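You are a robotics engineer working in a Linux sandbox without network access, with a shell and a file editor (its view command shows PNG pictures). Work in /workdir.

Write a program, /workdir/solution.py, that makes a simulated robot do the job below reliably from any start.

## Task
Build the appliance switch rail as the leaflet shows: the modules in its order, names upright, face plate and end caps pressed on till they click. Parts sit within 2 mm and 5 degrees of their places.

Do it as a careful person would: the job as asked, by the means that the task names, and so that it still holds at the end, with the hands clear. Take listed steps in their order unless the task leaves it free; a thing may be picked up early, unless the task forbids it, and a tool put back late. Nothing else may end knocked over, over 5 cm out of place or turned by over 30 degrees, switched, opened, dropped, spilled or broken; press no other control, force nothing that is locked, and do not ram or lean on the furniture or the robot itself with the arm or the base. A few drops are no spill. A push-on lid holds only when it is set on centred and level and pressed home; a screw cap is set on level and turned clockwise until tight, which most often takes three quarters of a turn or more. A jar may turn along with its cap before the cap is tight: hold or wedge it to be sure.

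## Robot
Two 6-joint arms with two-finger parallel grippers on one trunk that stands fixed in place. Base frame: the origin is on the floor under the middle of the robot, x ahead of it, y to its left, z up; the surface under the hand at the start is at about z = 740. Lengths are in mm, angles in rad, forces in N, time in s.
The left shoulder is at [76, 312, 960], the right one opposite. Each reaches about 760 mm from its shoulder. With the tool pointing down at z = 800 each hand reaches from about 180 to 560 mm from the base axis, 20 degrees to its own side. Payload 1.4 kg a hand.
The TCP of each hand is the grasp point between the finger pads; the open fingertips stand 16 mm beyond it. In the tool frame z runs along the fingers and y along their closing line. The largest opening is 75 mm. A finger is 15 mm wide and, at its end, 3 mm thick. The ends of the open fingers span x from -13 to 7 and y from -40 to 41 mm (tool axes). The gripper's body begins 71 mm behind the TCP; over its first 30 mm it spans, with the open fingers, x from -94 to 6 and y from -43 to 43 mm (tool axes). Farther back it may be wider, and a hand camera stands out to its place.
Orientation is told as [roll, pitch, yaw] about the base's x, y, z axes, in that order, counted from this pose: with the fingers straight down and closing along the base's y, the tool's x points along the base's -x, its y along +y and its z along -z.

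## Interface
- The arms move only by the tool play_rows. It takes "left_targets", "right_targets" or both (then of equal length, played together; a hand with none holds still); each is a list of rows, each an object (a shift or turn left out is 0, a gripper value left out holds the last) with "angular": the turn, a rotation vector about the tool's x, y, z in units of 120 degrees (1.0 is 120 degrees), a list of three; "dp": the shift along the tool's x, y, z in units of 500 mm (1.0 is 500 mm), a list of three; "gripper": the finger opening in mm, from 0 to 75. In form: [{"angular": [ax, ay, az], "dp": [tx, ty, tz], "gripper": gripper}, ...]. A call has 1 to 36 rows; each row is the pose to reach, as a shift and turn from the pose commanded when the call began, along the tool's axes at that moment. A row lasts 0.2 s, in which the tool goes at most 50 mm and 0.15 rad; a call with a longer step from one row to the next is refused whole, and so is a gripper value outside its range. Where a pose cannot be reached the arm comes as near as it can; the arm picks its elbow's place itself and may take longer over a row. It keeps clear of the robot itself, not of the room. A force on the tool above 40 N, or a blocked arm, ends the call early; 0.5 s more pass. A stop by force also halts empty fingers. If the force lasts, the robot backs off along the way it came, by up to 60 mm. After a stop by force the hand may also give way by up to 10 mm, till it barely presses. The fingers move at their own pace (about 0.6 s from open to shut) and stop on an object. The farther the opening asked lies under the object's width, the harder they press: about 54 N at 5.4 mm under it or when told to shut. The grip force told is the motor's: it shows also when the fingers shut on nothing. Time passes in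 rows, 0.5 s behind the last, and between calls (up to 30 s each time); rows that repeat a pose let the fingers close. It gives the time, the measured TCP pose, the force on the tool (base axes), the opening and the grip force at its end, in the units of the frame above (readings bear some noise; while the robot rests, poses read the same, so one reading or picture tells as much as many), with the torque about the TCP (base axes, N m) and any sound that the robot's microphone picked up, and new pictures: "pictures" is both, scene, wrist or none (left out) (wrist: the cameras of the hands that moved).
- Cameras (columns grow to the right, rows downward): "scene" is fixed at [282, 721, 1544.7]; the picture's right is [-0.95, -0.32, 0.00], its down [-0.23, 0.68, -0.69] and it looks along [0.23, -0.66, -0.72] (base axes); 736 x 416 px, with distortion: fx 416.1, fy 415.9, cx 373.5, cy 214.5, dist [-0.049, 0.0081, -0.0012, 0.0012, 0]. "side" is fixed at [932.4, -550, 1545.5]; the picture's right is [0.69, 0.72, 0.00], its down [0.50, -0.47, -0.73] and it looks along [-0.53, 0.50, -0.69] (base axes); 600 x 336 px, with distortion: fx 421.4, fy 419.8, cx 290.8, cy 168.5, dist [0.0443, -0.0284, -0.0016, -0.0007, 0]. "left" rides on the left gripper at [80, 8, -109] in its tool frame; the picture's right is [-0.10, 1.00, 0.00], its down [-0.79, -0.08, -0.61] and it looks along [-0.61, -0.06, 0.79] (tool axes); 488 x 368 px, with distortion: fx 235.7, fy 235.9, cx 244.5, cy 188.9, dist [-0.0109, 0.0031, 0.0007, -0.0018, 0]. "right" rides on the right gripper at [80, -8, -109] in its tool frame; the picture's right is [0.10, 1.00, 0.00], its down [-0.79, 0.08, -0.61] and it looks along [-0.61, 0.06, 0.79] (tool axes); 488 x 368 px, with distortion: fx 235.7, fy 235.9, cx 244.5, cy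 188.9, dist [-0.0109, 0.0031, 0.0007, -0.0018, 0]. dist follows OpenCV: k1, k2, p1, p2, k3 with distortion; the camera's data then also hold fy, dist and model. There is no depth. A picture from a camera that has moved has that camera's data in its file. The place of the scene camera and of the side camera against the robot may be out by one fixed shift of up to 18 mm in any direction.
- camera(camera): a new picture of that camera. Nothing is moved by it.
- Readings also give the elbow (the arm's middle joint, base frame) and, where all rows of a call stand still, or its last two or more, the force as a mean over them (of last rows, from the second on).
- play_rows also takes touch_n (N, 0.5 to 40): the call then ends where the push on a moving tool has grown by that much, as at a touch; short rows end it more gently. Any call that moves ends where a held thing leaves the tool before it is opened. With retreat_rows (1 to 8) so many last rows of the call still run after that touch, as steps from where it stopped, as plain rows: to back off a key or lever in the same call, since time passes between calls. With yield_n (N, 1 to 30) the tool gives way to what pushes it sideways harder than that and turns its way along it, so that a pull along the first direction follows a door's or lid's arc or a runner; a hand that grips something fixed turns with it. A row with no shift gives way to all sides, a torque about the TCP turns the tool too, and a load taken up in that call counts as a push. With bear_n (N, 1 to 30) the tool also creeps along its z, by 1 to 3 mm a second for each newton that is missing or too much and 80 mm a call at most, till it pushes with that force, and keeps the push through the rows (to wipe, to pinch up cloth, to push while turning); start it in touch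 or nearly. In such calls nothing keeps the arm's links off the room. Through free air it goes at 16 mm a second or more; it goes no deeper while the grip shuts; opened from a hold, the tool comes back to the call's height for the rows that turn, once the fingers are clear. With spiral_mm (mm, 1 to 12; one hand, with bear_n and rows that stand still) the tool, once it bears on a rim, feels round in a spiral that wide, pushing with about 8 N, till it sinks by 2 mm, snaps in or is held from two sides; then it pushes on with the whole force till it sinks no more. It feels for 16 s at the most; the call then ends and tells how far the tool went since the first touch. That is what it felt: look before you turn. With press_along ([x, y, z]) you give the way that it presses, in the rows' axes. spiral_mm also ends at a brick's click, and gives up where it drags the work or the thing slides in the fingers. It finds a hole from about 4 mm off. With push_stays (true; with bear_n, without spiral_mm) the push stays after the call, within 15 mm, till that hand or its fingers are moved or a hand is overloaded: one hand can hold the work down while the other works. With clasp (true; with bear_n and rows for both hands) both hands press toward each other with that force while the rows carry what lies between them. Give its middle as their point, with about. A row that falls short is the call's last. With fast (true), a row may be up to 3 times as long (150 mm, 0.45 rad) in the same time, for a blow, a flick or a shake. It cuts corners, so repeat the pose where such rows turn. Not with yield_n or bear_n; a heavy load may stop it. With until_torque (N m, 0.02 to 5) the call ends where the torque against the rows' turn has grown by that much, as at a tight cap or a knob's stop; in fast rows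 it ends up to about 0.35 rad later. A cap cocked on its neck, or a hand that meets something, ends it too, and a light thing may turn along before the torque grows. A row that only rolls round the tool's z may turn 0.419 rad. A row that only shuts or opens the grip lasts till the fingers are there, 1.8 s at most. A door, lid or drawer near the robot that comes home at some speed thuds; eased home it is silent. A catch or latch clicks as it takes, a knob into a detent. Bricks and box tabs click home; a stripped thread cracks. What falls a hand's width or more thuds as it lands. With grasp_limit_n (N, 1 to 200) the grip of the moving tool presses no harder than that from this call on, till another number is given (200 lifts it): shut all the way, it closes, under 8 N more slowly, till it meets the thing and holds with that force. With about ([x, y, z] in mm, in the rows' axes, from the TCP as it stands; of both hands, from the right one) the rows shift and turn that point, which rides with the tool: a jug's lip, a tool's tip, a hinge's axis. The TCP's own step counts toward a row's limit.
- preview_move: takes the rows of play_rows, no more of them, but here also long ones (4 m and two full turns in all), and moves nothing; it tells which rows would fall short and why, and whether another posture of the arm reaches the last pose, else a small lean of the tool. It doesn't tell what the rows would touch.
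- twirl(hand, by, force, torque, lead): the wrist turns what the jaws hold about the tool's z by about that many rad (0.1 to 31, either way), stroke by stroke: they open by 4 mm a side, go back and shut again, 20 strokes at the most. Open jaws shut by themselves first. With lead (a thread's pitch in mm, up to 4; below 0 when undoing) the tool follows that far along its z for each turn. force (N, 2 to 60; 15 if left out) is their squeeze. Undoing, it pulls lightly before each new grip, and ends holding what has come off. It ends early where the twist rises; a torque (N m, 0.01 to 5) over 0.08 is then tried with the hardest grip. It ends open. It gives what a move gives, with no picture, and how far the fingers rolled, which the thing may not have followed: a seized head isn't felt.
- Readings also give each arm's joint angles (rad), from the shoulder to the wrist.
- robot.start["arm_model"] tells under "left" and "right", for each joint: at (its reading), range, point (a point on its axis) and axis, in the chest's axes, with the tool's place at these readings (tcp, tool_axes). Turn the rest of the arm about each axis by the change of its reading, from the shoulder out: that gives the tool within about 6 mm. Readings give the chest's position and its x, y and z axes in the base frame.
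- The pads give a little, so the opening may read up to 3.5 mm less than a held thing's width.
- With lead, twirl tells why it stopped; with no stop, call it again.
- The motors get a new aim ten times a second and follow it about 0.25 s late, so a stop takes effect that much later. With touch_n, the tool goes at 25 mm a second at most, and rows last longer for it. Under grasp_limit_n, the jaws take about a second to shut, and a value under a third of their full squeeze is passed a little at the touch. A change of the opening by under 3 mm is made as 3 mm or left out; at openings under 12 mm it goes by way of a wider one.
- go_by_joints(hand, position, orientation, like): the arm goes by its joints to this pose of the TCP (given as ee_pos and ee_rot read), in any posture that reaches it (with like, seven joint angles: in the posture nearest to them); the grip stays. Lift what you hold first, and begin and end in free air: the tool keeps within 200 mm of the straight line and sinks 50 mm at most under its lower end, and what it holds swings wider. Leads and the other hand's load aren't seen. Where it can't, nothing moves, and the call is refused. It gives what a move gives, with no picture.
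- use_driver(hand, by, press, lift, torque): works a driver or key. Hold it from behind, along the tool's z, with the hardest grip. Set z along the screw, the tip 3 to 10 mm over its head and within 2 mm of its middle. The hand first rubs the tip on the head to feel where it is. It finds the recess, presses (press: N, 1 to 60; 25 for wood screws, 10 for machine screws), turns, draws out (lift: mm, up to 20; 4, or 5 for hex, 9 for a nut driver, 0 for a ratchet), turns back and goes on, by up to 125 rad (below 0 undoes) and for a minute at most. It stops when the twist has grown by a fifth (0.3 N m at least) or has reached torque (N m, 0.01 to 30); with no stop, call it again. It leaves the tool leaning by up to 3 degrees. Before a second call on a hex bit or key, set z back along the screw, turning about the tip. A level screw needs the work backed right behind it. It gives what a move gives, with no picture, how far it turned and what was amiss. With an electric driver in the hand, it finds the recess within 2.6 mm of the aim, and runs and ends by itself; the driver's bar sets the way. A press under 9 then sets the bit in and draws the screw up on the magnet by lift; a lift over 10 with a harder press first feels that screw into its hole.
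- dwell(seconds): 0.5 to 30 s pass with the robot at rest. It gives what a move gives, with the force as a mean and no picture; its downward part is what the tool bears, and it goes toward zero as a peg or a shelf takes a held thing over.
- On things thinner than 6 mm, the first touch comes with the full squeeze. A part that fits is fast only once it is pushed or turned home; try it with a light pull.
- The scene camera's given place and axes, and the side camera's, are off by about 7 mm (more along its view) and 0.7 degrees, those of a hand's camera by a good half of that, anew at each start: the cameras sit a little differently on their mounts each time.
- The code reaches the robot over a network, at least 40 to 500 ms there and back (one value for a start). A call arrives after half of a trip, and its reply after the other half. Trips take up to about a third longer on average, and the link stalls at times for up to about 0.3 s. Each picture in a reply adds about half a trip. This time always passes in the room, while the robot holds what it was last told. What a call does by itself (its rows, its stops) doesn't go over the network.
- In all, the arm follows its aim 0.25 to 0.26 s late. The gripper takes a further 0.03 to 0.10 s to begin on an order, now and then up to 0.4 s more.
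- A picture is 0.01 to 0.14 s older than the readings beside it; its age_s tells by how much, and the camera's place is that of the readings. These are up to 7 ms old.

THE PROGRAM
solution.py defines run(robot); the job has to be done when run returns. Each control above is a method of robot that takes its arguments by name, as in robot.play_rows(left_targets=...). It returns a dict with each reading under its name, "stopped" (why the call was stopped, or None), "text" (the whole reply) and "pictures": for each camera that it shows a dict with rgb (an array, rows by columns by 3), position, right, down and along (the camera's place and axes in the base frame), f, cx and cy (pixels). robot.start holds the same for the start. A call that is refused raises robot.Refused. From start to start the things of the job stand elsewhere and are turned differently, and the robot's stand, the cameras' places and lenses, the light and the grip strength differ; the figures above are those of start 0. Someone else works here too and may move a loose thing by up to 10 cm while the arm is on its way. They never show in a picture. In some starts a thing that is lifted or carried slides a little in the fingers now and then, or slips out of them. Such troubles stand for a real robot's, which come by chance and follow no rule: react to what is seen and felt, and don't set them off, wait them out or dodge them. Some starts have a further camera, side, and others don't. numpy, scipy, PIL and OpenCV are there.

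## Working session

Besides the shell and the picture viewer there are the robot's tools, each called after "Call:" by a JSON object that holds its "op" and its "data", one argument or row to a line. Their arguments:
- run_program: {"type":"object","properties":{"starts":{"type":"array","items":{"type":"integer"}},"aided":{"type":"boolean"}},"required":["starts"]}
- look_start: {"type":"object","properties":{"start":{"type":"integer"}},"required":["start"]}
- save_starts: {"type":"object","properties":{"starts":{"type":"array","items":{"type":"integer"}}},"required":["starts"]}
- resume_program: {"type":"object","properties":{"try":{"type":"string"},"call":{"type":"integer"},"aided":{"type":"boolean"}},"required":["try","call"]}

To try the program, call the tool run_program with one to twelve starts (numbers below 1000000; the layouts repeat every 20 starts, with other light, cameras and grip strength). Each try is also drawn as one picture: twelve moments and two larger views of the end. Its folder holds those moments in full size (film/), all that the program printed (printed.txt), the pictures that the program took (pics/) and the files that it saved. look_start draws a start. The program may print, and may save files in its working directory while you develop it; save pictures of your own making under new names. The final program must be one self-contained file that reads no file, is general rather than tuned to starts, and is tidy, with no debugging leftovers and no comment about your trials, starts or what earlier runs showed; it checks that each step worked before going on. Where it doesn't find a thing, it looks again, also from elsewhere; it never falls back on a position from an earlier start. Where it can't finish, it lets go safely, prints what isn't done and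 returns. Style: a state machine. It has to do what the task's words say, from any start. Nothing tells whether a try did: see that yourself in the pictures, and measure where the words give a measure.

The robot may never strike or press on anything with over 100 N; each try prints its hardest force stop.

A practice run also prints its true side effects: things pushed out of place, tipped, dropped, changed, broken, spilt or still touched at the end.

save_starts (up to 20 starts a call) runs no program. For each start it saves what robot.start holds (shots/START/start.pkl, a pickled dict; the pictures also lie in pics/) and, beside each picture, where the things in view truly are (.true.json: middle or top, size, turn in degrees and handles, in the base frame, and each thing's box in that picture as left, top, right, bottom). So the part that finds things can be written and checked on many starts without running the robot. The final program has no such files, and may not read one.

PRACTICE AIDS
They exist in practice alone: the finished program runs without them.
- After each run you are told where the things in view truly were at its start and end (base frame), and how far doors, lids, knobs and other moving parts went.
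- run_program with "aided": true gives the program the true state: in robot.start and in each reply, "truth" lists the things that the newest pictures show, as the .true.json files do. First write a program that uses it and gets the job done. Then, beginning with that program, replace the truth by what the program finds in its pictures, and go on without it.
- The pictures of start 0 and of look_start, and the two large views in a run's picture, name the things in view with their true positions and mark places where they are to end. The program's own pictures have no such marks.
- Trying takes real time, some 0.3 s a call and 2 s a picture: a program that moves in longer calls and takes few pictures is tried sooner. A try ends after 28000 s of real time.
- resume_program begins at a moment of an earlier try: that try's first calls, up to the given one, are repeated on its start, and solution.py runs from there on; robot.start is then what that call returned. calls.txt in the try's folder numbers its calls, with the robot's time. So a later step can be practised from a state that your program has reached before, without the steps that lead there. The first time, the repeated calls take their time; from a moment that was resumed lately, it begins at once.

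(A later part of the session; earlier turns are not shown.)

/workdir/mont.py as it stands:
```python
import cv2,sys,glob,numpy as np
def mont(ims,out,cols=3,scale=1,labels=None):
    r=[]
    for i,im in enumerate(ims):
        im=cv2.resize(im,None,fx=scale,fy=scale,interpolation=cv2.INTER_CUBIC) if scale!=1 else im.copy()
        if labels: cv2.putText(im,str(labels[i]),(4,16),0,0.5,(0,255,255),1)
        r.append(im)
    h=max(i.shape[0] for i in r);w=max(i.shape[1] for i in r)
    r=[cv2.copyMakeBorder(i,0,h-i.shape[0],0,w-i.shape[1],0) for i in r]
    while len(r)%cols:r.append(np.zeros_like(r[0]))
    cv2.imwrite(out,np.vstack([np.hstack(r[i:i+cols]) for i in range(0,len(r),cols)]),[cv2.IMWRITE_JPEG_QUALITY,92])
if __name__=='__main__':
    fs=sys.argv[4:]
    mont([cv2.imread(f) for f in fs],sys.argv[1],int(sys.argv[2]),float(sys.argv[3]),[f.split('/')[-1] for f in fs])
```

```bash
cd /workdir; cat trk.py; cat f2.py; cat solution.py
```

```text
import numpy as np, cv2
from scipy.spatial.transform import Rotation as Rot
from scipy.ndimage import map_coordinates
def T_(R=np.eye(3),p=(0,0,0)):
    T=np.eye(4);T[:3,:3]=R;T[:3,3]=p;return T
def inv(T): return T_(T[:3,:3].T,-T[:3,:3].T@T[:3,3])
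def app(T,P): return P@T[:3,:3].T+T[:3,3]
def tw(x): return T_(Rot.from_rotvec(x[3:]).as_matrix(),x[:3])
def lg(T): return np.r_[T[:3,3],Rot.from_matrix(T[:3,:3]).as_rotvec()]
def flat(x,y,z,yaw=0): return T_(Rot.from_euler('z',yaw).as_matrix(),(x,y,z))
E3=np.eye(3)
class Shape:
    def __init__(s,counts=None):
        s.boxes=[];s.P=[];s.D=[];s.N=[];s.counts=counts;s.mine=[];s.tag=[]
    def seg(s,a,b,n1,n2,tag='',sp=2.):
        a=np.array(a,float);b=np.array(b,float);L=np.linalg.norm(b-a)
        n=s.counts[len(s.mine)] if s.counts else max(1,int((L-2)/sp));s.mine.append(n)
        m=min(1.5,L/3)/L
        for t in m+(1-2*m)*(np.arange(n)+.5)/n:
            s.P.append(a+(b-a)*t);s.D.append((b-a)/L);s.N.append([n1,n2]);s.tag.append(tag)
    def rect(s,c,hx,hy,up=1,inner=False,tag='',sides='xy',sp=2.):
        c=np.array(c,float)
        for g in(1,-1):
            k=-g if inner else g
            if 'x' in sides:s.seg(c+(g*hx,-hy,0),c+(g*hx,hy,0),up*E3[2],k*E3[0],tag+'x',sp)
            if 'y' in sides:s.seg(c+(-hx,g*hy,0),c+(hx,g*hy,0),up*E3[2],k*E3[1],tag+'y',sp)
    def posts(s,hx,hy,z0,z1,tag=''):
        for g in(1,-1):
            for h in(1,-1):s.seg((g*hx,h*hy,z0),(g*hx,h*hy,z1),g*E3[0],h*E3[1],tag)
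    def box(s,x0,x1,y0,y1,z0,z1): s.boxes.append([[min(x0,x1),min(y0,y1),z0],[max(x0,x1),max(y0,y1),z1]])
    def block(s,hx,hy,z0,z1,tag='',bottom=True,posts=True):
        s.box(-hx,hx,-hy,hy,z0,z1);s.rect((0,0,z1),hx,hy,tag=tag+'t')
        if bottom:s.rect((0,0,z0),hx,hy,-1,tag=tag+'b')
        if posts:s.posts(hx,hy,z0,z1,tag+'p')
    def ladder(s,hx,hy,z0,z1,wx,wy,pitch):
        ys=(np.arange(8)-3.5)*pitch
        for g in(1,-1):s.box(g*wx,g*hx,-hy,hy,z0,z1)
        for a,b in zip(np.r_[-hy,ys+wy],np.r_[ys-wy,hy]):s.box(-wx,wx,a,b,z0,z1)
        s.rect((0,0,z1),hx,hy,tag='t')
        for y in ys:s.rect((0,y,z1),wx,wy,inner=True,tag='w')
    def circle(s,c,r,tag=''):
        for a in np.arange(12)*np.pi/6:
            s.P.append(np.array(c)+r*np.array([np.cos(a),np.sin(a),0]));s.D.append([-np.sin(a),np.cos(a),0]);s.N.append([E3[2],E3[2]]);s.tag.append(tag)
    def done(s):
        s.boxes,s.P,s.D,s.N,s.tag=map(np.array,(s.boxes,s.P,s.D,s.N,s.tag));return s
DIM=dict(pitch=28.,gwx=17.5,gwy=11.5,ghx=23.5,pwx=16.,pwy=11.,phx=27.,thx=27.,thy=150.,tix=24.5,tiy=126.,holex=14.,holey=138.,holer=4.,
 bx=17.,by=11.,fz=28.,ft=1.5,hx=15.,hy=10.,fx=21.,fy=13.,mh=44.,chx=27.,chy=12.,ct=25.,cb=11.,gh=16.,ph=14.,ghy=125.,phy=125.)
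def shapes(d,old=None):
    d=type('D',(),d);S={k:Shape(old[k].mine if old else None) for k in('board','trough','grid','plate','module','cap')}
    s=S['board'];s.rect((0,0,0),125,430,tag='t',sp=6.);s.box(-125,125,-430,430,-12,-.5)
    s=S['trough']
    for g in(1,-1):
        s.box(g*d.tix,g*d.thx,-d.thy,d.thy,0,34);s.box(-d.thx,d.thx,g*d.tiy,g*d.thy,0,34)
        for h in(1,-1):s.circle((h*d.holex,g*d.holey,34),d.holer,'h')
    s.box(-d.thx,d.thx,-d.thy,d.thy,0,2);s.box(-7,7,150,171,10,24)
    s.rect((0,0,34),d.thx,d.thy,tag='t');s.rect((0,0,34),d.tix,d.tiy,inner=True,tag='i');s.posts(d.thx,d.thy,8,34,'p')
    s=S['grid'];s.ladder(d.ghx,d.ghy,0,d.gh,d.gwx,d.gwy,d.pitch);s.rect((0,0,0),d.ghx,d.ghy,-1,tag='b');s.posts(d.ghx,d.ghy,0,d.gh,'p')
    s=S['plate'];s.ladder(d.phx,d.phy,d.ph-2,d.ph,d.pwx,d.pwy,d.pitch);s.rect((0,0,0),d.phx,d.phy,-1,tag='b',sides='x');s.posts(d.phx,d.phy,0,d.ph,'p')
    for g in(1,-1):s.box(g*(d.phx-2),g*d.phx,-d.phy,d.phy,0,d.ph)
    s=S['module'];s.box(-d.bx,d.bx,-d.by,d.by,0,d.fz);s.rect((0,0,0),d.bx,d.by,-1,tag='Bb');s.posts(d.bx,d.by,0,d.fz,'Bp');s.block(d.fx,d.fy,d.fz,d.fz+d.ft,'F',False,False);s.block(d.hx,d.hy,d.fz+d.ft,d.mh,'H',False)
    s=S['cap'];s.block(d.chx,d.chy,d.cb,d.ct,'')
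    return {k:v.done() for k,v in S.items()}
class View:
    def __init__(s,pic):
        s.rgb=pic['rgb'];s.h,s.w=s.rgb.shape[:2]
        s.K=np.array([[pic['f'],0,pic['cx']],[0,pic.get('fy',pic['f']),pic['cy']],[0,0,1]]);s.dist=np.array(pic.get('dist',np.zeros(5)),float)
        R=Rot.from_matrix(np.array([pic['right'],pic['down'],pic['along']]).T).as_matrix()
        s.T=T_(R,pic['position']);s.T0=s.T.copy()
        s.img=cv2.GaussianBlur(np.sqrt(s.rgb.astype(np.float32)+6)*12,(0,0),0.6)
        s.mask=np.zeros((s.h,s.w),np.uint8)
    def px(s,Q):
        z=np.maximum(Q[...,2],1e-3);x=np.clip(Q[...,0]/z,-2,2);y=np.clip(Q[...,1]/z,-2,2);k1,k2,p1,p2,_=s.dist;r=x*x+y*y;k=1+k1*r+k2*r*r
        return np.stack([s.K[0,0]*(x*k+2*p1*x*y+p2*(r+2*x*x))+s.K[0,2]+OFF,s.K[1,1]*(y*k+p1*(r+2*y*y)+2*p2*x*y)+s.K[1,2]+OFF],-1)
    def ray(s,uv):
        x=cv2.undistortPoints(np.array(uv,float).reshape(-1,1,2)-OFF,s.K,s.dist)[:,0];return np.c_[x,np.ones(len(x))]
    def sample(s,uv):
        uv=uv.astype(np.float32);return cv2.remap(s.img,uv[...,0],uv[...,1],cv2.INTER_LINEAR,borderMode=cv2.BORDER_REPLICATE)
OFF=-0.5
class Body:
    def __init__(s,name,shape,T):s.name=name;s.shape=shape;s.T=T
def visible(v,b,bodies):
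    sh=b.shape;o=(inv(b.T)@v.T)[:3,3];Q=app(inv(v.T)@b.T,sh.P);uv=v.px(Q)
    d=o-sh.P;d/=np.linalg.norm(d,axis=1)[:,None]
    face=np.einsum('nkj,nj->nk',sh.N,d)
    ok=(Q[:,2]>30)&(uv[:,0]>3)&(uv[:,0]<v.w-4)&(uv[:,1]>3)&(uv[:,1]<v.h-4)&(face.max(1)>0.08)
    i=np.flatnonzero(ok);i=i[v.mask[uv[i,1].astype(int),uv[i,0].astype(int)]==0]
    for c in bodies:
        if not len(i):break
        M=inv(c.T)@b.T;P=app(M,sh.P[i]);oo=app(M,o);D=oo-P;D[np.abs(D)<1e-9]=1e-9
        B=c.shape.boxes;e=0.3 if c is b else -0.5
        t0=(B[None,:,0]+e-P[:,None])/D[:,None];t1=(B[None,:,1]-e-P[:,None])/D[:,None]
        lo=np.minimum(t0,t1).max(2);hi=np.maximum(t0,t1).min(2)
        i=i[~((lo<hi)&(lo>(0 if c is b else 0.005))&(lo<1)).any(1)]
    return i
def geom(v,b,i):
    M=inv(v.T)@b.T;Q=app(M,b.shape.P[i]);uv=v.px(Q);t=v.px(Q+0.2*b.shape.D[i]@M[:3,:3].T)-uv
    L=np.linalg.norm(t,axis=1);t/=np.maximum(L,1e-9)[:,None]
    return Q,uv,np.c_[-t[:,1],t[:,0]],L*5
def profile(v,uv,n,L):
    s=np.arange(-L-.5,L+.6,.5);t=np.c_[n[:,1],-n[:,0]]
    I=sum(v.sample(uv[:,None]+s[None,:,None]*n[:,None]+k*t[:,None]) for k in(-1.,0,1.))/3
    g=np.linalg.norm(I[:,2:]-I[:,:-2],axis=2)
    return s[1:-1],g
def measure(v,uv,n,L,sig):
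    s,g=profile(v,uv,n,L)
    pk=(g[:,1:-1]>=g[:,:-2])&(g[:,1:-1]>g[:,2:])
    sc=pk*(g[:,1:-1]/(g[:,1:-1]+12))*np.exp(-s[1:-1]**2/(2*sig**2))
    k=sc.argmax(1)+1;r=np.arange(len(k));a,b,c=g[r,k-1],g[r,k],g[r,k+1]
    off=s[k]+0.5*np.clip(0.5*(a-c)/np.minimum(a-2*b+c,-1e-6),-1,1)
    w=np.clip((b-3)/10,0,1)*(sc.max(1)>0)
    return off,w
def jac(v,Q,n):
    f=v.K[0,0];z=Q[:,2]
    return f*np.c_[n[:,0]/z,n[:,1]/z,-(n[:,0]*Q[:,0]+n[:,1]*Q[:,1])/z**2]
def coarse(v,bodies,R=26):
    vis=[(b,visible(v,b,bodies)) for b in bodies];G=[geom(v,b,i) for b,i in vis if len(i)]
    Q=np.vstack([g[0] for g in G]);n=np.vstack([g[2] for g in G]);w=np.concatenate([np.minimum(g[3],2) for g in G])
    im=cv2.GaussianBlur(v.img,(0,0),1.0);gx=cv2.Sobel(im,-1,1,0)/8;gy=cv2.Sobel(im,-1,0,1)/8
    maps=[]
    for a in np.arange(8)*np.pi/8:
        al=np.linalg.norm(gx*np.cos(a)+gy*np.sin(a),axis=2);ac=np.linalg.norm(-gx*np.sin(a)+gy*np.cos(a),axis=2)
        m=np.maximum(al-1.2*ac,0);m=m/(m+4);m[v.mask>0]=0.1;m=cv2.GaussianBlur(m,(0,0),1.);maps.append(m)
    maps=np.array(maps);k=np.round(np.arctan2(n[:,1],n[:,0])/(np.pi/8)).astype(int)%8
    st=max(1,len(Q)//400);Q=Q[::st];k=k[::st];w=w[::st]
    g=np.arange(-R,R+1,2)/v.K[0,0];c=np.array(np.meshgrid(g,g,np.radians(np.arange(-5,5.1,1)))).reshape(3,-1).T
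    Rs=Rot.from_rotvec(c).as_matrix().astype(np.float32);uv=v.px(np.einsum('cij,nj->cni',Rs,Q.astype(np.float32))).round().astype(int)
    sc=maps[k[None],np.clip(uv[...,1],0,v.h-1),np.clip(uv[...,0],0,v.w-1)]@w
    v.T=v.T@T_(Rs[sc.argmax()].T.astype(float));return sc.max()/w.sum()
def fit(v,bodies,sched=((8,4),(6,3),(4,2),(4,1.5),(3,1.2),(3,1.2)),sc=(10,10,10,.1,.1,.1)):
    Tp=v.T.copy();out=None
    for L,sig in sched:
        out=[]
        for b in bodies:
            i=visible(v,b,bodies)
            if not len(i):continue
            Q,uv,n,ln=geom(v,b,i);off,w=measure(v,uv,n,L,sig)
            out.append((b,i,uv+off[:,None]*n,n,w*np.minimum(ln/1.5,1)))
        for it in range(3):
            H=np.diag(1/np.array(sc)**2);g=-H@lg(inv(Tp)@v.T)
            for b,i,m,n,w in out:
                Q=app(inv(v.T)@b.T,b.shape.P[i]);r=((m-v.px(Q))*n).sum(1);a=jac(v,Q,n);J=-np.c_[a,np.cross(Q,a)]
                ww=w/(1+(r/(sig*.5))**2);H=H+J.T@(J*ww[:,None]);g=g+J.T@(ww*r)
            v.T=v.T@tw(np.linalg.solve(H,g))
    return out
def draw(v,bodies,sc=2,out=None):
    im=cv2.resize(cv2.cvtColor((255*(v.rgb/255.)**.75).astype(np.uint8),cv2.COLOR_RGB2BGR),None,fx=sc,fy=sc,interpolation=cv2.INTER_CUBIC)
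    for b in bodies:
        i=visible(v,b,bodies)
        if not len(i):continue
        for u in geom(v,b,i)[1]:cv2.circle(im,tuple(np.round(((u+.5)*sc-.5)*16).astype(int)),12,(0,255,0),-1,cv2.LINE_AA,4)
    return cv2.rotate(im,cv2.ROTATE_180)
def truth_world(S):
    W=[Body('board',S['board'],flat(568,45,752)),Body('trough',S['trough'],flat(484,45,752)),Body('grid',S['grid'],flat(571,45,760)),Body('plate',S['plate'],flat(656,45,760))]
    for n,x,y in[('red',493,-225),('w1',493,250),('blue',568,415),('w2',493,380),('yellow',493,315),('w3',568,-325),('green',493,-160),('w4',493,-290)]:W.append(Body(n,S['module'],flat(x,y,752)))
    for y in(445,-355):W.append(Body('cap%d'%y,S['cap'],flat(493,y,754)))
    return W
def crude_mask(side):
    p=np.array([[185,223],[172,95],[308,80],[305,205],[315,212],[432,92],[375,0],[105,0],[48,92],[90,150]]) if side=='left' else np.array([[188,200],[191,65],[322,80],[306,208],[318,208],[458,62],[400,0],[130,0],[68,72]])
    m=np.zeros((368,488),np.uint8);cv2.fillPoly(m,[p],1);return cv2.dilate(m[::-1,::-1].copy(),np.ones((9,9)))
import pickle,cv2,numpy as np
from trk import *
from dev import rpy
from mont import mont
np.set_printoptions(precision=2,suppress=True,linewidth=200)
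items=[]
def add(key,side,r,pic):
    v=View(pic);C=inv(T_(rpy(r[side+'_ee_rot']),r[side+'_ee_pos']))@v.T0
    items.append((key,side,r[side+'_grip_width'],v,C))
for s in(2,6):
    for side,p,R,r,c in pickle.load(open(f'runs/005_start{s}/log.pkl','rb')):
        if c=='g':add((s,side),side,r,r['pictures'][side])
for s in range(20):
    r=pickle.load(open(f'shots/{s}/start.pkl','rb'))
    for side in('left','right'):add((s,side),side,r,r['pictures'][side])
Cn={}
for side in('left','right'):
    Cs=np.array([lg(i[4]) for i in items if i[1]==side]);print(side,Cs.mean(0),Cs.std(0));Cn[side]=tw(Cs.mean(0));print(np.round(Cn[side],4).tolist())
a75=[(137,236),(158,205),(262,105),(281,72),(286,71),(290,85),(292,130),(290,275)];a30=[(222,232),(236,202),(318,102),(332,67),(337,67),(339,80),(342,130),(345,262)]
b75=[(652,238),(608,175),(490,92),(472,55),(466,56),(464,66),(467,110),(486,225)];b30=[(552,250),(518,190),(432,100),(416,60),(411,61),(410,70),(414,120),(428,228)]
v=items[0][3];X=[]
for g,A,B in((-1,a75,a30),(1,b75,b30)):
    for a,b in zip(A,B):
        ra,rb=v.ray(np.array([a,b])/1.5+(0,120))@Cn['left'][:3,:3].T;o=Cn['left'][:3,3]
        t=np.linalg.lstsq(np.c_[ra,-rb],np.array([0,g*22.5,0]),rcond=None)[0];X.append(o+ra*t[0]-(0,g*37.5,0))
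X=np.array(X);print(X)
rows=[];G=np.repeat([-1,1],8)
for f in(0,8):
    for k in range(7):
        n=[5,14,10,1,4,8,12][k]
        for t in(np.arange(n)+.5)/n:
            w=np.zeros(16);w[f+k]=1-t;w[f+k+1]=t;d=np.zeros(16);d[f+k]=-1;d[f+k+1]=1;rows.append((w,d,k))
Wm=np.array([r[0] for r in rows]);Dm=np.array([r[1] for r in rows]);Kk=np.array([r[2] for r in rows])
def pts(X,side,g):
    m=np.array([1,1 if side=='left' else -1,1]);Y=(X+np.outer(G,(0,g/2,0)))*m;return Wm@Y,Dm@Y,m
keys=sorted({i[0] for i in items});C={k:Cn[k[1]].copy() for k in keys}
def meas(it,Cc,L,sig):
    key,side,g,v,_=it;P,D,m=pts(X,side,g);M=inv(Cc);Q=app(M,P);uv=v.px(Q);t=v.px(Q+.01*D@M[:3,:3].T)-uv;t/=np.linalg.norm(t,axis=1)[:,None];n=np.c_[-t[:,1],t[:,0]]
    off,w=measure(v,uv,n,L,sig)
    if g<20:w=w*(Kk<3)
    return Q,uv,n,off,w,M,m
for key in keys:
    it=[i for i in items if i[0]==key][0];v=it[3];best=[]
    Q,uv,n,*_=meas(it,C[key],3,1)
    gx=cv2.GaussianBlur(v.img.sum(2),(0,0),1.)
    c=np.array(np.meshgrid(*[np.arange(-7,7.1,1.)]*3)).reshape(3,-1).T
    U=v.px(Q[None]+c[:,None]);sg=np.where(np.arange(len(Q))<len(Q)//2,1,-1)*(1 if key[1]=='left' else -1)
    f=lambda U:cv2.remap(gx,U[...,0].astype('f'),U[...,1].astype('f'),1)
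    e=(f(U-1.5*n)-f(U+1.5*n))*sg;sc=(e/(np.abs(e)+40)).sum(1);C[key]=C[key]@T_(p=-c[sc.argmax()])
X0=X.copy()
for L,sig in[(5,3),(4,2),(4,2),(3,1.5),(3,1.2),(3,1.2),(3,1),(3,1)]:
    N=48+6*len(keys);H=np.zeros((N,N));gg=np.zeros(N);H[:48,:48]=np.eye(48)*.05;gg[:48]=.05*(X0-X).ravel()
    for j,key in enumerate(keys):
        s=slice(48+6*j,54+6*j);pr=1/np.array([2.5]*3+[.005]*3)**2;H[s,s]+=np.diag(pr);gg[s]-=pr*lg(inv(Cn[key[1]])@C[key])
    for it in items:
        j=keys.index(it[0]);Q,uv,n,off,w,M,m=meas(it,C[it[0]],L,sig);a=jac(it[3],Q,n)
        J=np.zeros((len(Q),N));J[:,:48]=(Wm[:,:,None]*((a@M[:3,:3])*m)[:,None]).reshape(-1,48);J[:,48+6*j:54+6*j]=-np.c_[a,np.cross(Q,a)]
        ww=w/(1+(off/sig*2)**2);H+=J.T@(J*ww[:,None]);gg+=J.T@(ww*off)
    x=np.linalg.solve(H,gg);X=X+x[:48].reshape(16,3)
    for j,key in enumerate(keys):C[key]=C[key]@tw(x[48+6*j:54+6*j])
print(X)
O=np.array([np.r_[C[k][:3,3]-Cn[k[1]][:3,3],np.degrees(lg(inv(Cn[k[1]])@C[k])[3:])] for k in keys]);print(O.mean(0),O.std(0),np.abs(O).max(0))
pickle.dump((X,C,Cn),open('v/fing.pkl','wb'))
ims=[]
for it in items[:6:2]+items[24:33]:
    Q,uv,n,off,w,M,m=meas(it,C[it[0]],3,1);im=cv2.resize(it[3].rgb[...,::-1],None,fx=1.2,fy=1.2)
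    for u in uv:cv2.circle(im,tuple(np.round(((u+.5)*1.2-.5)*16).astype(int)),12,(0,255,0),-1,cv2.LINE_AA,4)
    ims.append(im[160:390,40:560])
mont(ims,'v/m.jpg',3)
import numpy as np, pickle
from scipy.spatial.transform import Rotation as Rot
from scipy.optimize import least_squares
R0=np.diag([-1.,1,-1])
def rpy(r): return Rot.from_euler('xyz',r).as_matrix()@R0
class Arm:
    def __init__(s,start,side):
        m=start['arm_model'][side]; k=[0,1,3,4,5,6]
        s.at=np.array(m['at'])[k]; s.rng=np.array(m['range'])[k]
        s.pt=np.array(m['point'])[k]+np.array(start['chest position']); s.ax=np.array(m['axis'])[k]; s.ax/=np.linalg.norm(s.ax,axis=1)[:,None]
        s.tcp=np.array(m['tcp'])+np.array(start['chest position']); s.R=np.array(m['tool_axes']).T
    def fk(s,q,jac=False):
        R=np.eye(3);t=np.zeros(3);A=[];P=[]
        for i in range(6):
            A.append(R@s.ax[i]);P.append(R@s.pt[i]+t)
            Ri=Rot.from_rotvec(s.ax[i]*(q[i]-s.at[i])).as_matrix()
            t=R@(s.pt[i]-Ri@s.pt[i])+t; R=R@Ri
        p=R@s.tcp+t
        if jac:
            A=np.array(A);P=np.array(P)
            return p,R@s.R,np.vstack([np.cross(A,p-P).T,A.T])
        return p,R@s.R
    def ik(s,p,R,q0=None):
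        q=(s.at if q0 is None else q0).copy()
        for it in range(80):
            pp,RR,J=s.fk(q,True)
            e=np.r_[p-pp,200*Rot.from_matrix(R@RR.T).as_rotvec()]
            if np.linalg.norm(e)<0.05:break
            J=J*np.array([1,1,1,200,200,200])[:,None]
            dq=np.linalg.solve(J.T@J+100*np.eye(6),J.T@e)
            dq*=min(1,0.3/np.abs(dq).max())
            q=np.clip(q+dq,s.rng[:,0],s.rng[:,1])
        return q,np.linalg.norm(e)
def ori(yaw,tilt): return Rot.from_euler('z',yaw,degrees=True).as_matrix()@Rot.from_euler('y',-tilt,degrees=True).as_matrix()@R0
class Hand:
    verbose=False
    def __init__(s,robot,side):
        s.robot=robot;s.arm=Arm(robot.start,side);s.side=side;s.last=robot.start
        s.p=np.array(robot.start[side+'_ee_pos']);s.R=rpy(robot.start[side+'_ee_rot'])
    def rows(s,p,R,grip=None,step=30,hold=2):
        dp=s.R.T@(np.array(p,float)-s.p);dr=Rot.from_matrix(s.R.T@R).as_rotvec()
        n=int(max(1,np.ceil(np.linalg.norm(dp)/step),np.ceil(np.linalg.norm(dr)/0.12)))
        rows=[dict(dp=list(dp*min(1,k/n)/500),angular=list(dr*min(1,k/n)/np.radians(120))) for k in range(1,n+1+hold)]
        if grip is not None:
            for r in rows:r['gripper']=grip
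        return rows
    def go(s,p,R=None,grip=None,step=30,hold=2,**kw):
        R=s.R if R is None else R
        q,e=s.arm.ik(np.array(p,float),R)
        if e>0.5 or q[2]<0.45:
            print('UNREACHABLE',s.side,p,e,q);return None
        r=s.robot.play_rows(**{s.side+'_targets':s.rows(p,R,grip,step,hold)},**kw)
        s.p=np.array(p,float);s.R=R;s.last=r
        m=np.array(r[s.side+'_ee_pos']);Rm=rpy(r[s.side+'_ee_rot'])
        if r['stopped'] and 'measured one' in r['stopped']: s.p=m;s.R=Rm
        if s.verbose: print(s.side,'t',r['time_s'],'cmd',np.round(p,1),'err',np.round(m-p,1),np.round(np.degrees(Rot.from_matrix(Rm@R.T).as_rotvec()),1),'F',r[s.side+'_ft_force'],r[s.side+'_grip_width'],r['stopped'])
        return r
import pickle
def run(robot):
    np.set_printoptions(precision=1,suppress=True,linewidth=200)
    L=Hand(robot,'left');A=L.arm;rng=np.random.default_rng(0);out={}
    L.go((400,150,960),ori(0,15))
    def play(qs):
        rows=[]
        for q in qs:
            p,R=A.fk(q);rows.append(dict(dp=list(L.R.T@(p-L.p)/500),angular=list(Rot.from_matrix(L.R.T@R).as_rotvec()/np.radians(120))))
        L.last=robot.play_rows(left_targets=rows);L.p,L.R=p,R
    def now():
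        p=np.array(L.last['left_ee_pos']);R=rpy(L.last['left_ee_rot']);q=np.array(L.last['left_joint angles'])[[0,1,3,4,5,6]]
        return p,R,A.ik(p,R,q)[0]
    D=np.array([3.5,17,12,8,8,7])/1000
    for p0,R0_ in(((484,100,850),ori(0,22)),((484,60,850),ori(-90,20))):
      L.go(p0,R0_)
      for meth in('sign','dither','dither2'):
        b=np.zeros(6);u={1:D.copy(),-1:-D.copy()};E=[]
        for k in range(10):
            p=np.array(p0)+rng.normal(0,1,3)*(3,3,8);R=Rot.from_rotvec(rng.normal(0,.01,3)).as_matrix()@R0_
            qd=A.ik(p,R,now()[2])[0];row=[]
            for it in range(3):
                q=now()[2];e=qd-q;qc0=A.ik(L.p,L.R,q)[0]
                if meth=='sign':
                    qc=np.where(np.abs(e)<D*.12,qc0,qd+np.where(e>0,u[1],u[-1]))
                    play([(qc+qc0)/2,qc,qc]);q2=now()[2]
                    for j in range(6):
                        s=1 if e[j]>0 else -1
                        if abs(e[j])<D[j]*.12:continue
                        if (q2[j]-q[j])*s>D[j]*.1:u[s][j]+=.5*(qc[j]-q2[j]-u[s][j])
                        else:u[s][j]+=s*D[j]*.15
                else:
                    amp=[0,1.4,1.4,-1.25,-1.25,1.1,1.1,-1,-1,.85,.85,-.7,-.7,0] if meth=='dither' else [0,1.8,-1.7,1.55,-1.4,1.25,-1.1,1,-.85,.7,-.5,0]
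                    play([qd+b+a*D for a in amp]);q2=now()[2];b+=(qd-q2)*(.8 if k==0 else .5)
                pm,Rm,_=now();row.append(np.r_[pm-p,Rot.from_matrix(Rm@R.T).as_rotvec()*1000])
            E.append(row)
        E=np.array(E)[1:];print(meth,'b',b*1000,'u',u[1]*1000,u[-1]*1000);print(np.sqrt((E**2).mean(0)))
```

View /workdir/start0/pics/000_scene.png

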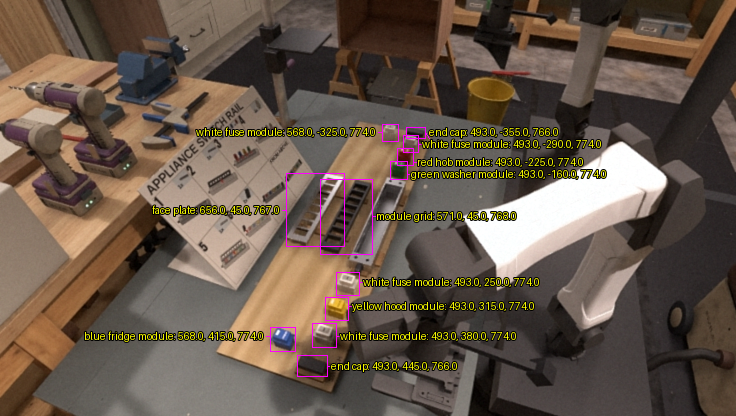

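```bash
cd /workdir; ls runs/*; ls runs/003_start1/pics | head -80; cat mont.py; ls v; cat shots/1/*true.json | head -c 3000; python3 -c "
import pickle
d=pickle.load(open('v/V2.pkl','rb'));print(type(d));print(d[0] if isinstance(d,tuple) else d)" | head -c 3000
```

```text
runs/002_start1:
calls.txt
film
film.png
log.pkl
pics
printed.txt
solution.py

runs/003_start1:
calls.txt
film
film.png
log.pkl
pics
printed.txt
solution.py

runs/004_start1:
calls.txt
film
film.png
log.pkl
pics
printed.txt
solution.py

runs/005_start2:
calls.txt
film
film.png
log.pkl
pics
printed.txt
solution.py

runs/005_start6:
calls.txt
film
film.png
log.pkl
pics
printed.txt
solution.py

runs/006_start1:
calls.txt
film
film.png
pics
printed.txt
solution.py

runs/006_start4:
calls.txt
film
film.png
pics
printed.txt
solution.py
000_left.json
000_left.png
000_right.json
000_right.png
000_scene.json
000_scene.png
000_side.json
000_side.png
005_left.json
005_left.png
007_left.json
007_left.png
010_left.json
010_left.png
012_left.json
012_left.png
015_left.json
015_left.png
017_left.json
017_left.png
020_left.json
020_left.png
022_left.json
022_left.png
025_left.json
025_left.png
027_left.json
027_left.png
030_left.json
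030_left.png
032_left.json
032_left.png
035_left.json
035_left.png
037_left.json
037_left.png
040_left.json
040_left.png
042_left.json
042_left.png
045_left.json
045_left.png
047_left.json
047_left.png
051_right.json
051_right.png
054_right.json
054_right.png
057_right.json
057_right.png
059_right.json
059_right.png
062_right.json
062_right.png
064_right.json
064_right.png
import cv2,sys,glob,numpy as np
def mont(ims,out,cols=3,scale=1,labels=None):
    r=[]
    for i,im in enumerate(ims):
        im=cv2.resize(im,None,fx=scale,fy=scale,interpolation=cv2.INTER_CUBIC) if scale!=1 else im.copy()
        if labels: cv2.putText(im,str(labels[i]),(4,16),0,0.5,(0,255,255),1)
        r.append(im)
    h=max(i.shape[0] for i in r);w=max(i.shape[1] for i in r)
    r=[cv2.copyMakeBorder(i,0,h-i.shape[0],0,w-i.shape[1],0) for i in r]
    while len(r)%cols:r.append(np.zeros_like(r[0]))
    cv2.imwrite(out,np.vstack([np.hstack(r[i:i+cols]) for i in range(0,len(r),cols)]),[cv2.IMWRITE_JPEG_QUALITY,92])
if __name__=='__main__':
    fs=sys.argv[4:]
    mont([cv2.imread(f) for f in fs],sys.argv[1],int(sys.argv[2]),float(sys.argv[3]),[f.split('/')[-1] for f in fs])
V.pkl
V2.pkl
V3.pkl
a.png
fing.pkl
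m.jpg
m2.jpg
scenes0.jpg
scenes1.jpg
<class 'tuple'>
{'pitch': np.float64(28.04683320856657), 'gwx': np.float64(18.191626456797223), 'gwy': np.float64(11.445870287862919), 'ghx': np.float64(23.488305494969417), 'pwx': np.float64(15.673715475870269), 'pwy': np.float64(11.124264100898198), 'phx': np.float64(27.061657084128846), 'thx': np.float64(26.910510014362064), 'thy': np.float64(150.2541303013466), 'tix': np.float64(23.953734710233853), 'tiy': np.float64(125.65003771526555), 'holex': np.float64(13.966325520863583), 'holey': np.float64(138.25252711186155), 'holer': np.float64(4.09390687062702), 'bx': np.float64(17.51492160842787), 'by': np.float64(10.598493160148864), 'fz': np.float64(28.293809875963888), 'ft': 1.5, 'hx': np.float64(14.601707912872197), 'hy': np.float64(10.208728129753851), 'fx': np.float64(21.018669918771984), 'fy': np.float64(12.917238526676117), 'mh': np.float64(43.646628432851564), 'chx': np.float64(26.277286739646033), 'chy': np.float64(11.30046386209364), 'ct': np.float64(24.112118821044437), 'cb': np.float64(10.538654180866098), 'gh': np.float64(15.679308834006182), 'ph': np.float64(13.13821049316998), 'ghy': 125.0, 'phy': np.float64(125.01236586535394)}cat: 'shots/1/*true.json': No such file or directory
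```

```bash
cd /workdir; ls shots/1 shots/1/pics; cat shots/1/pics/*scene*true.json | python3 -c "
import json,sys
d=json.load(sys.stdin)
for t in (d if isinstance(d,list) else d.items()): print(t)"; ls runs/002_start1/pics/*.png | wc -l; python3 - <<'E'
import pickle,cv2,numpy as np
from mont import mont
L=pickle.load(open('runs/003_start1/log.pkl','rb'))
ims=[];lab=[]
for e in L:
    side,p,R,r=e[:4]
    if r and 'pictures' in r and side in r['pictures']:
        ims.append(cv2.rotate(r['pictures'][side]['rgb'][...,::-1].copy(),cv2.ROTATE_180));lab.append(f'{len(ims)-1} {side} {np.round(p)}')
print(len(ims))
mont(ims[:12],'v/m.jpg',4,1,lab)
mont(ims[12:],'v/m2.jpg',4,1,lab[12:])
E
```

```text
shots/1:
pics
start.pkl

shots/1/pics:
000_left.json
000_left.png
000_left.true.json
000_right.json
000_right.png
000_right.true.json
000_scene.json
000_scene.png
000_scene.true.json
000_side.json
000_side.png
000_side.true.json
('time_s', 0.0)
('things', [{'name': 'module grid', 'centre': [571.0, 45.0, 768.0], 'size': [250.0, 47.0, 16.0], 'yaw': -90.0, 'tilt': 0, 'foot_top_z': [760.0, 776.0], 'box': [313, 280, 452, 313]}, {'name': 'red hob module', 'centre': [493.0, -225.0, 774.0], 'size': [26.0, 42.0, 44.0], 'yaw': -90.0, 'tilt': 0, 'foot_top_z': [752.0, 796.0], 'box': [227, 251, 245, 279]}, {'name': 'white fuse module', 'centre': [493.0, 250.0, 774.0], 'size': [26.0, 42.0, 44.0], 'yaw': -90.0, 'tilt': 0, 'foot_top_z': [752.0, 796.0], 'box': [475, 240, 494, 267]}, {'name': 'blue fridge module', 'centre': [568.0, 415.0, 774.0], 'size': [26.0, 42.0, 44.0], 'yaw': -90.0, 'tilt': 0, 'foot_top_z': [752.0, 796.0], 'box': [566, 270, 590, 297]}, {'name': 'white fuse module', 'centre': [493.0, 380.0, 774.0], 'size': [26.0, 42.0, 44.0], 'yaw': -90.0, 'tilt': 0, 'foot_top_z': [752.0, 796.0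], 'box': [539, 237, 560, 264]}, {'name': 'yellow hood module', 'centre': [493.0, 315.0, 774.0], 'size': [26.0, 42.0, 44.0], 'yaw': -90.0, 'tilt': 0, 'foot_top_z': [752.0, 796.0], 'box': [507, 239, 527, 266]}, {'name': 'white fuse module', 'centre': [568.0, -325.0, 774.0], 'size': [26.0, 42.0, 44.0], 'yaw': -90.0, 'tilt': 0, 'foot_top_z': [752.0, 796.0], 'box': [167, 289, 188, 316]}, {'name': 'green washer module', 'centre': [493.0, -160.0, 774.0], 'size': [26.0, 42.0, 44.0], 'yaw': -90.0, 'tilt': 0, 'foot_top_z': [752.0, 796.0], 'box': [263, 250, 278, 277]}, {'name': 'white fuse module', 'centre': [493.0, -290.0, 774.0], 'size': [26.0, 42.0, 44.0], 'yaw': -90.0, 'tilt': 0, 'foot_top_z': [752.0, 796.0], 'box': [193, 253, 212, 280]}, {'name': 'face plate', 'centre': [656.0, 45.0, 767.0], 'size': [250.0, 54.0, 14.0], 'yaw': -90.0, 'tilt': 0, 'foot_top_z': [760.0, 774.0], 'box': [312, 320, 459, 360]}, {'name': 'end cap', 'centre': [493.0, 445.0, 766.0], 'size': [24.0, 54.0, 25.0], 'yaw': -90.0, 'tilt': 0, 'foot_top_z': [754.0, 779.0], 'box': [571, 236, 592, 263]}, {'name': 'end cap', 'centre': [493.0, -355.0, 766.0], 'size': [24.0, 54.0, 25.0], 'yaw': -90.0, 'tilt': 0, 'foot_top_z': [754.0, 779.0], 'box': [159, 254, 178, 282]}, {'name': 'aluminium trough', 'centre': [484.0, 56.0, 769.0], 'size': [321.0, 54.0, 34.0], 'yaw': -90.0, 'tilt': 0, 'foot_top_z': [752.0, 786.0], 'box': [299, 236, 466, 275]}, {'name': 'switch kit board', 'centre': [568.0, 45.0, 751.0], 'size': [860.0, 250.0, 23.0], 'yaw': -90.0, 'tilt': 0, 'foot_top_z': [740.0, 763.0], 'box': [139, 234, 628, 376]}])
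24
0Traceback (most recent call last):
  File "<stdin>", line 10, in <module>
  File "/workdir/mont.py", line 8, in mont
    h=max(i.shape[0] for i in r);w=max(i.shape[1] for i in r)
ValueError: max() iterable argument is empty
```

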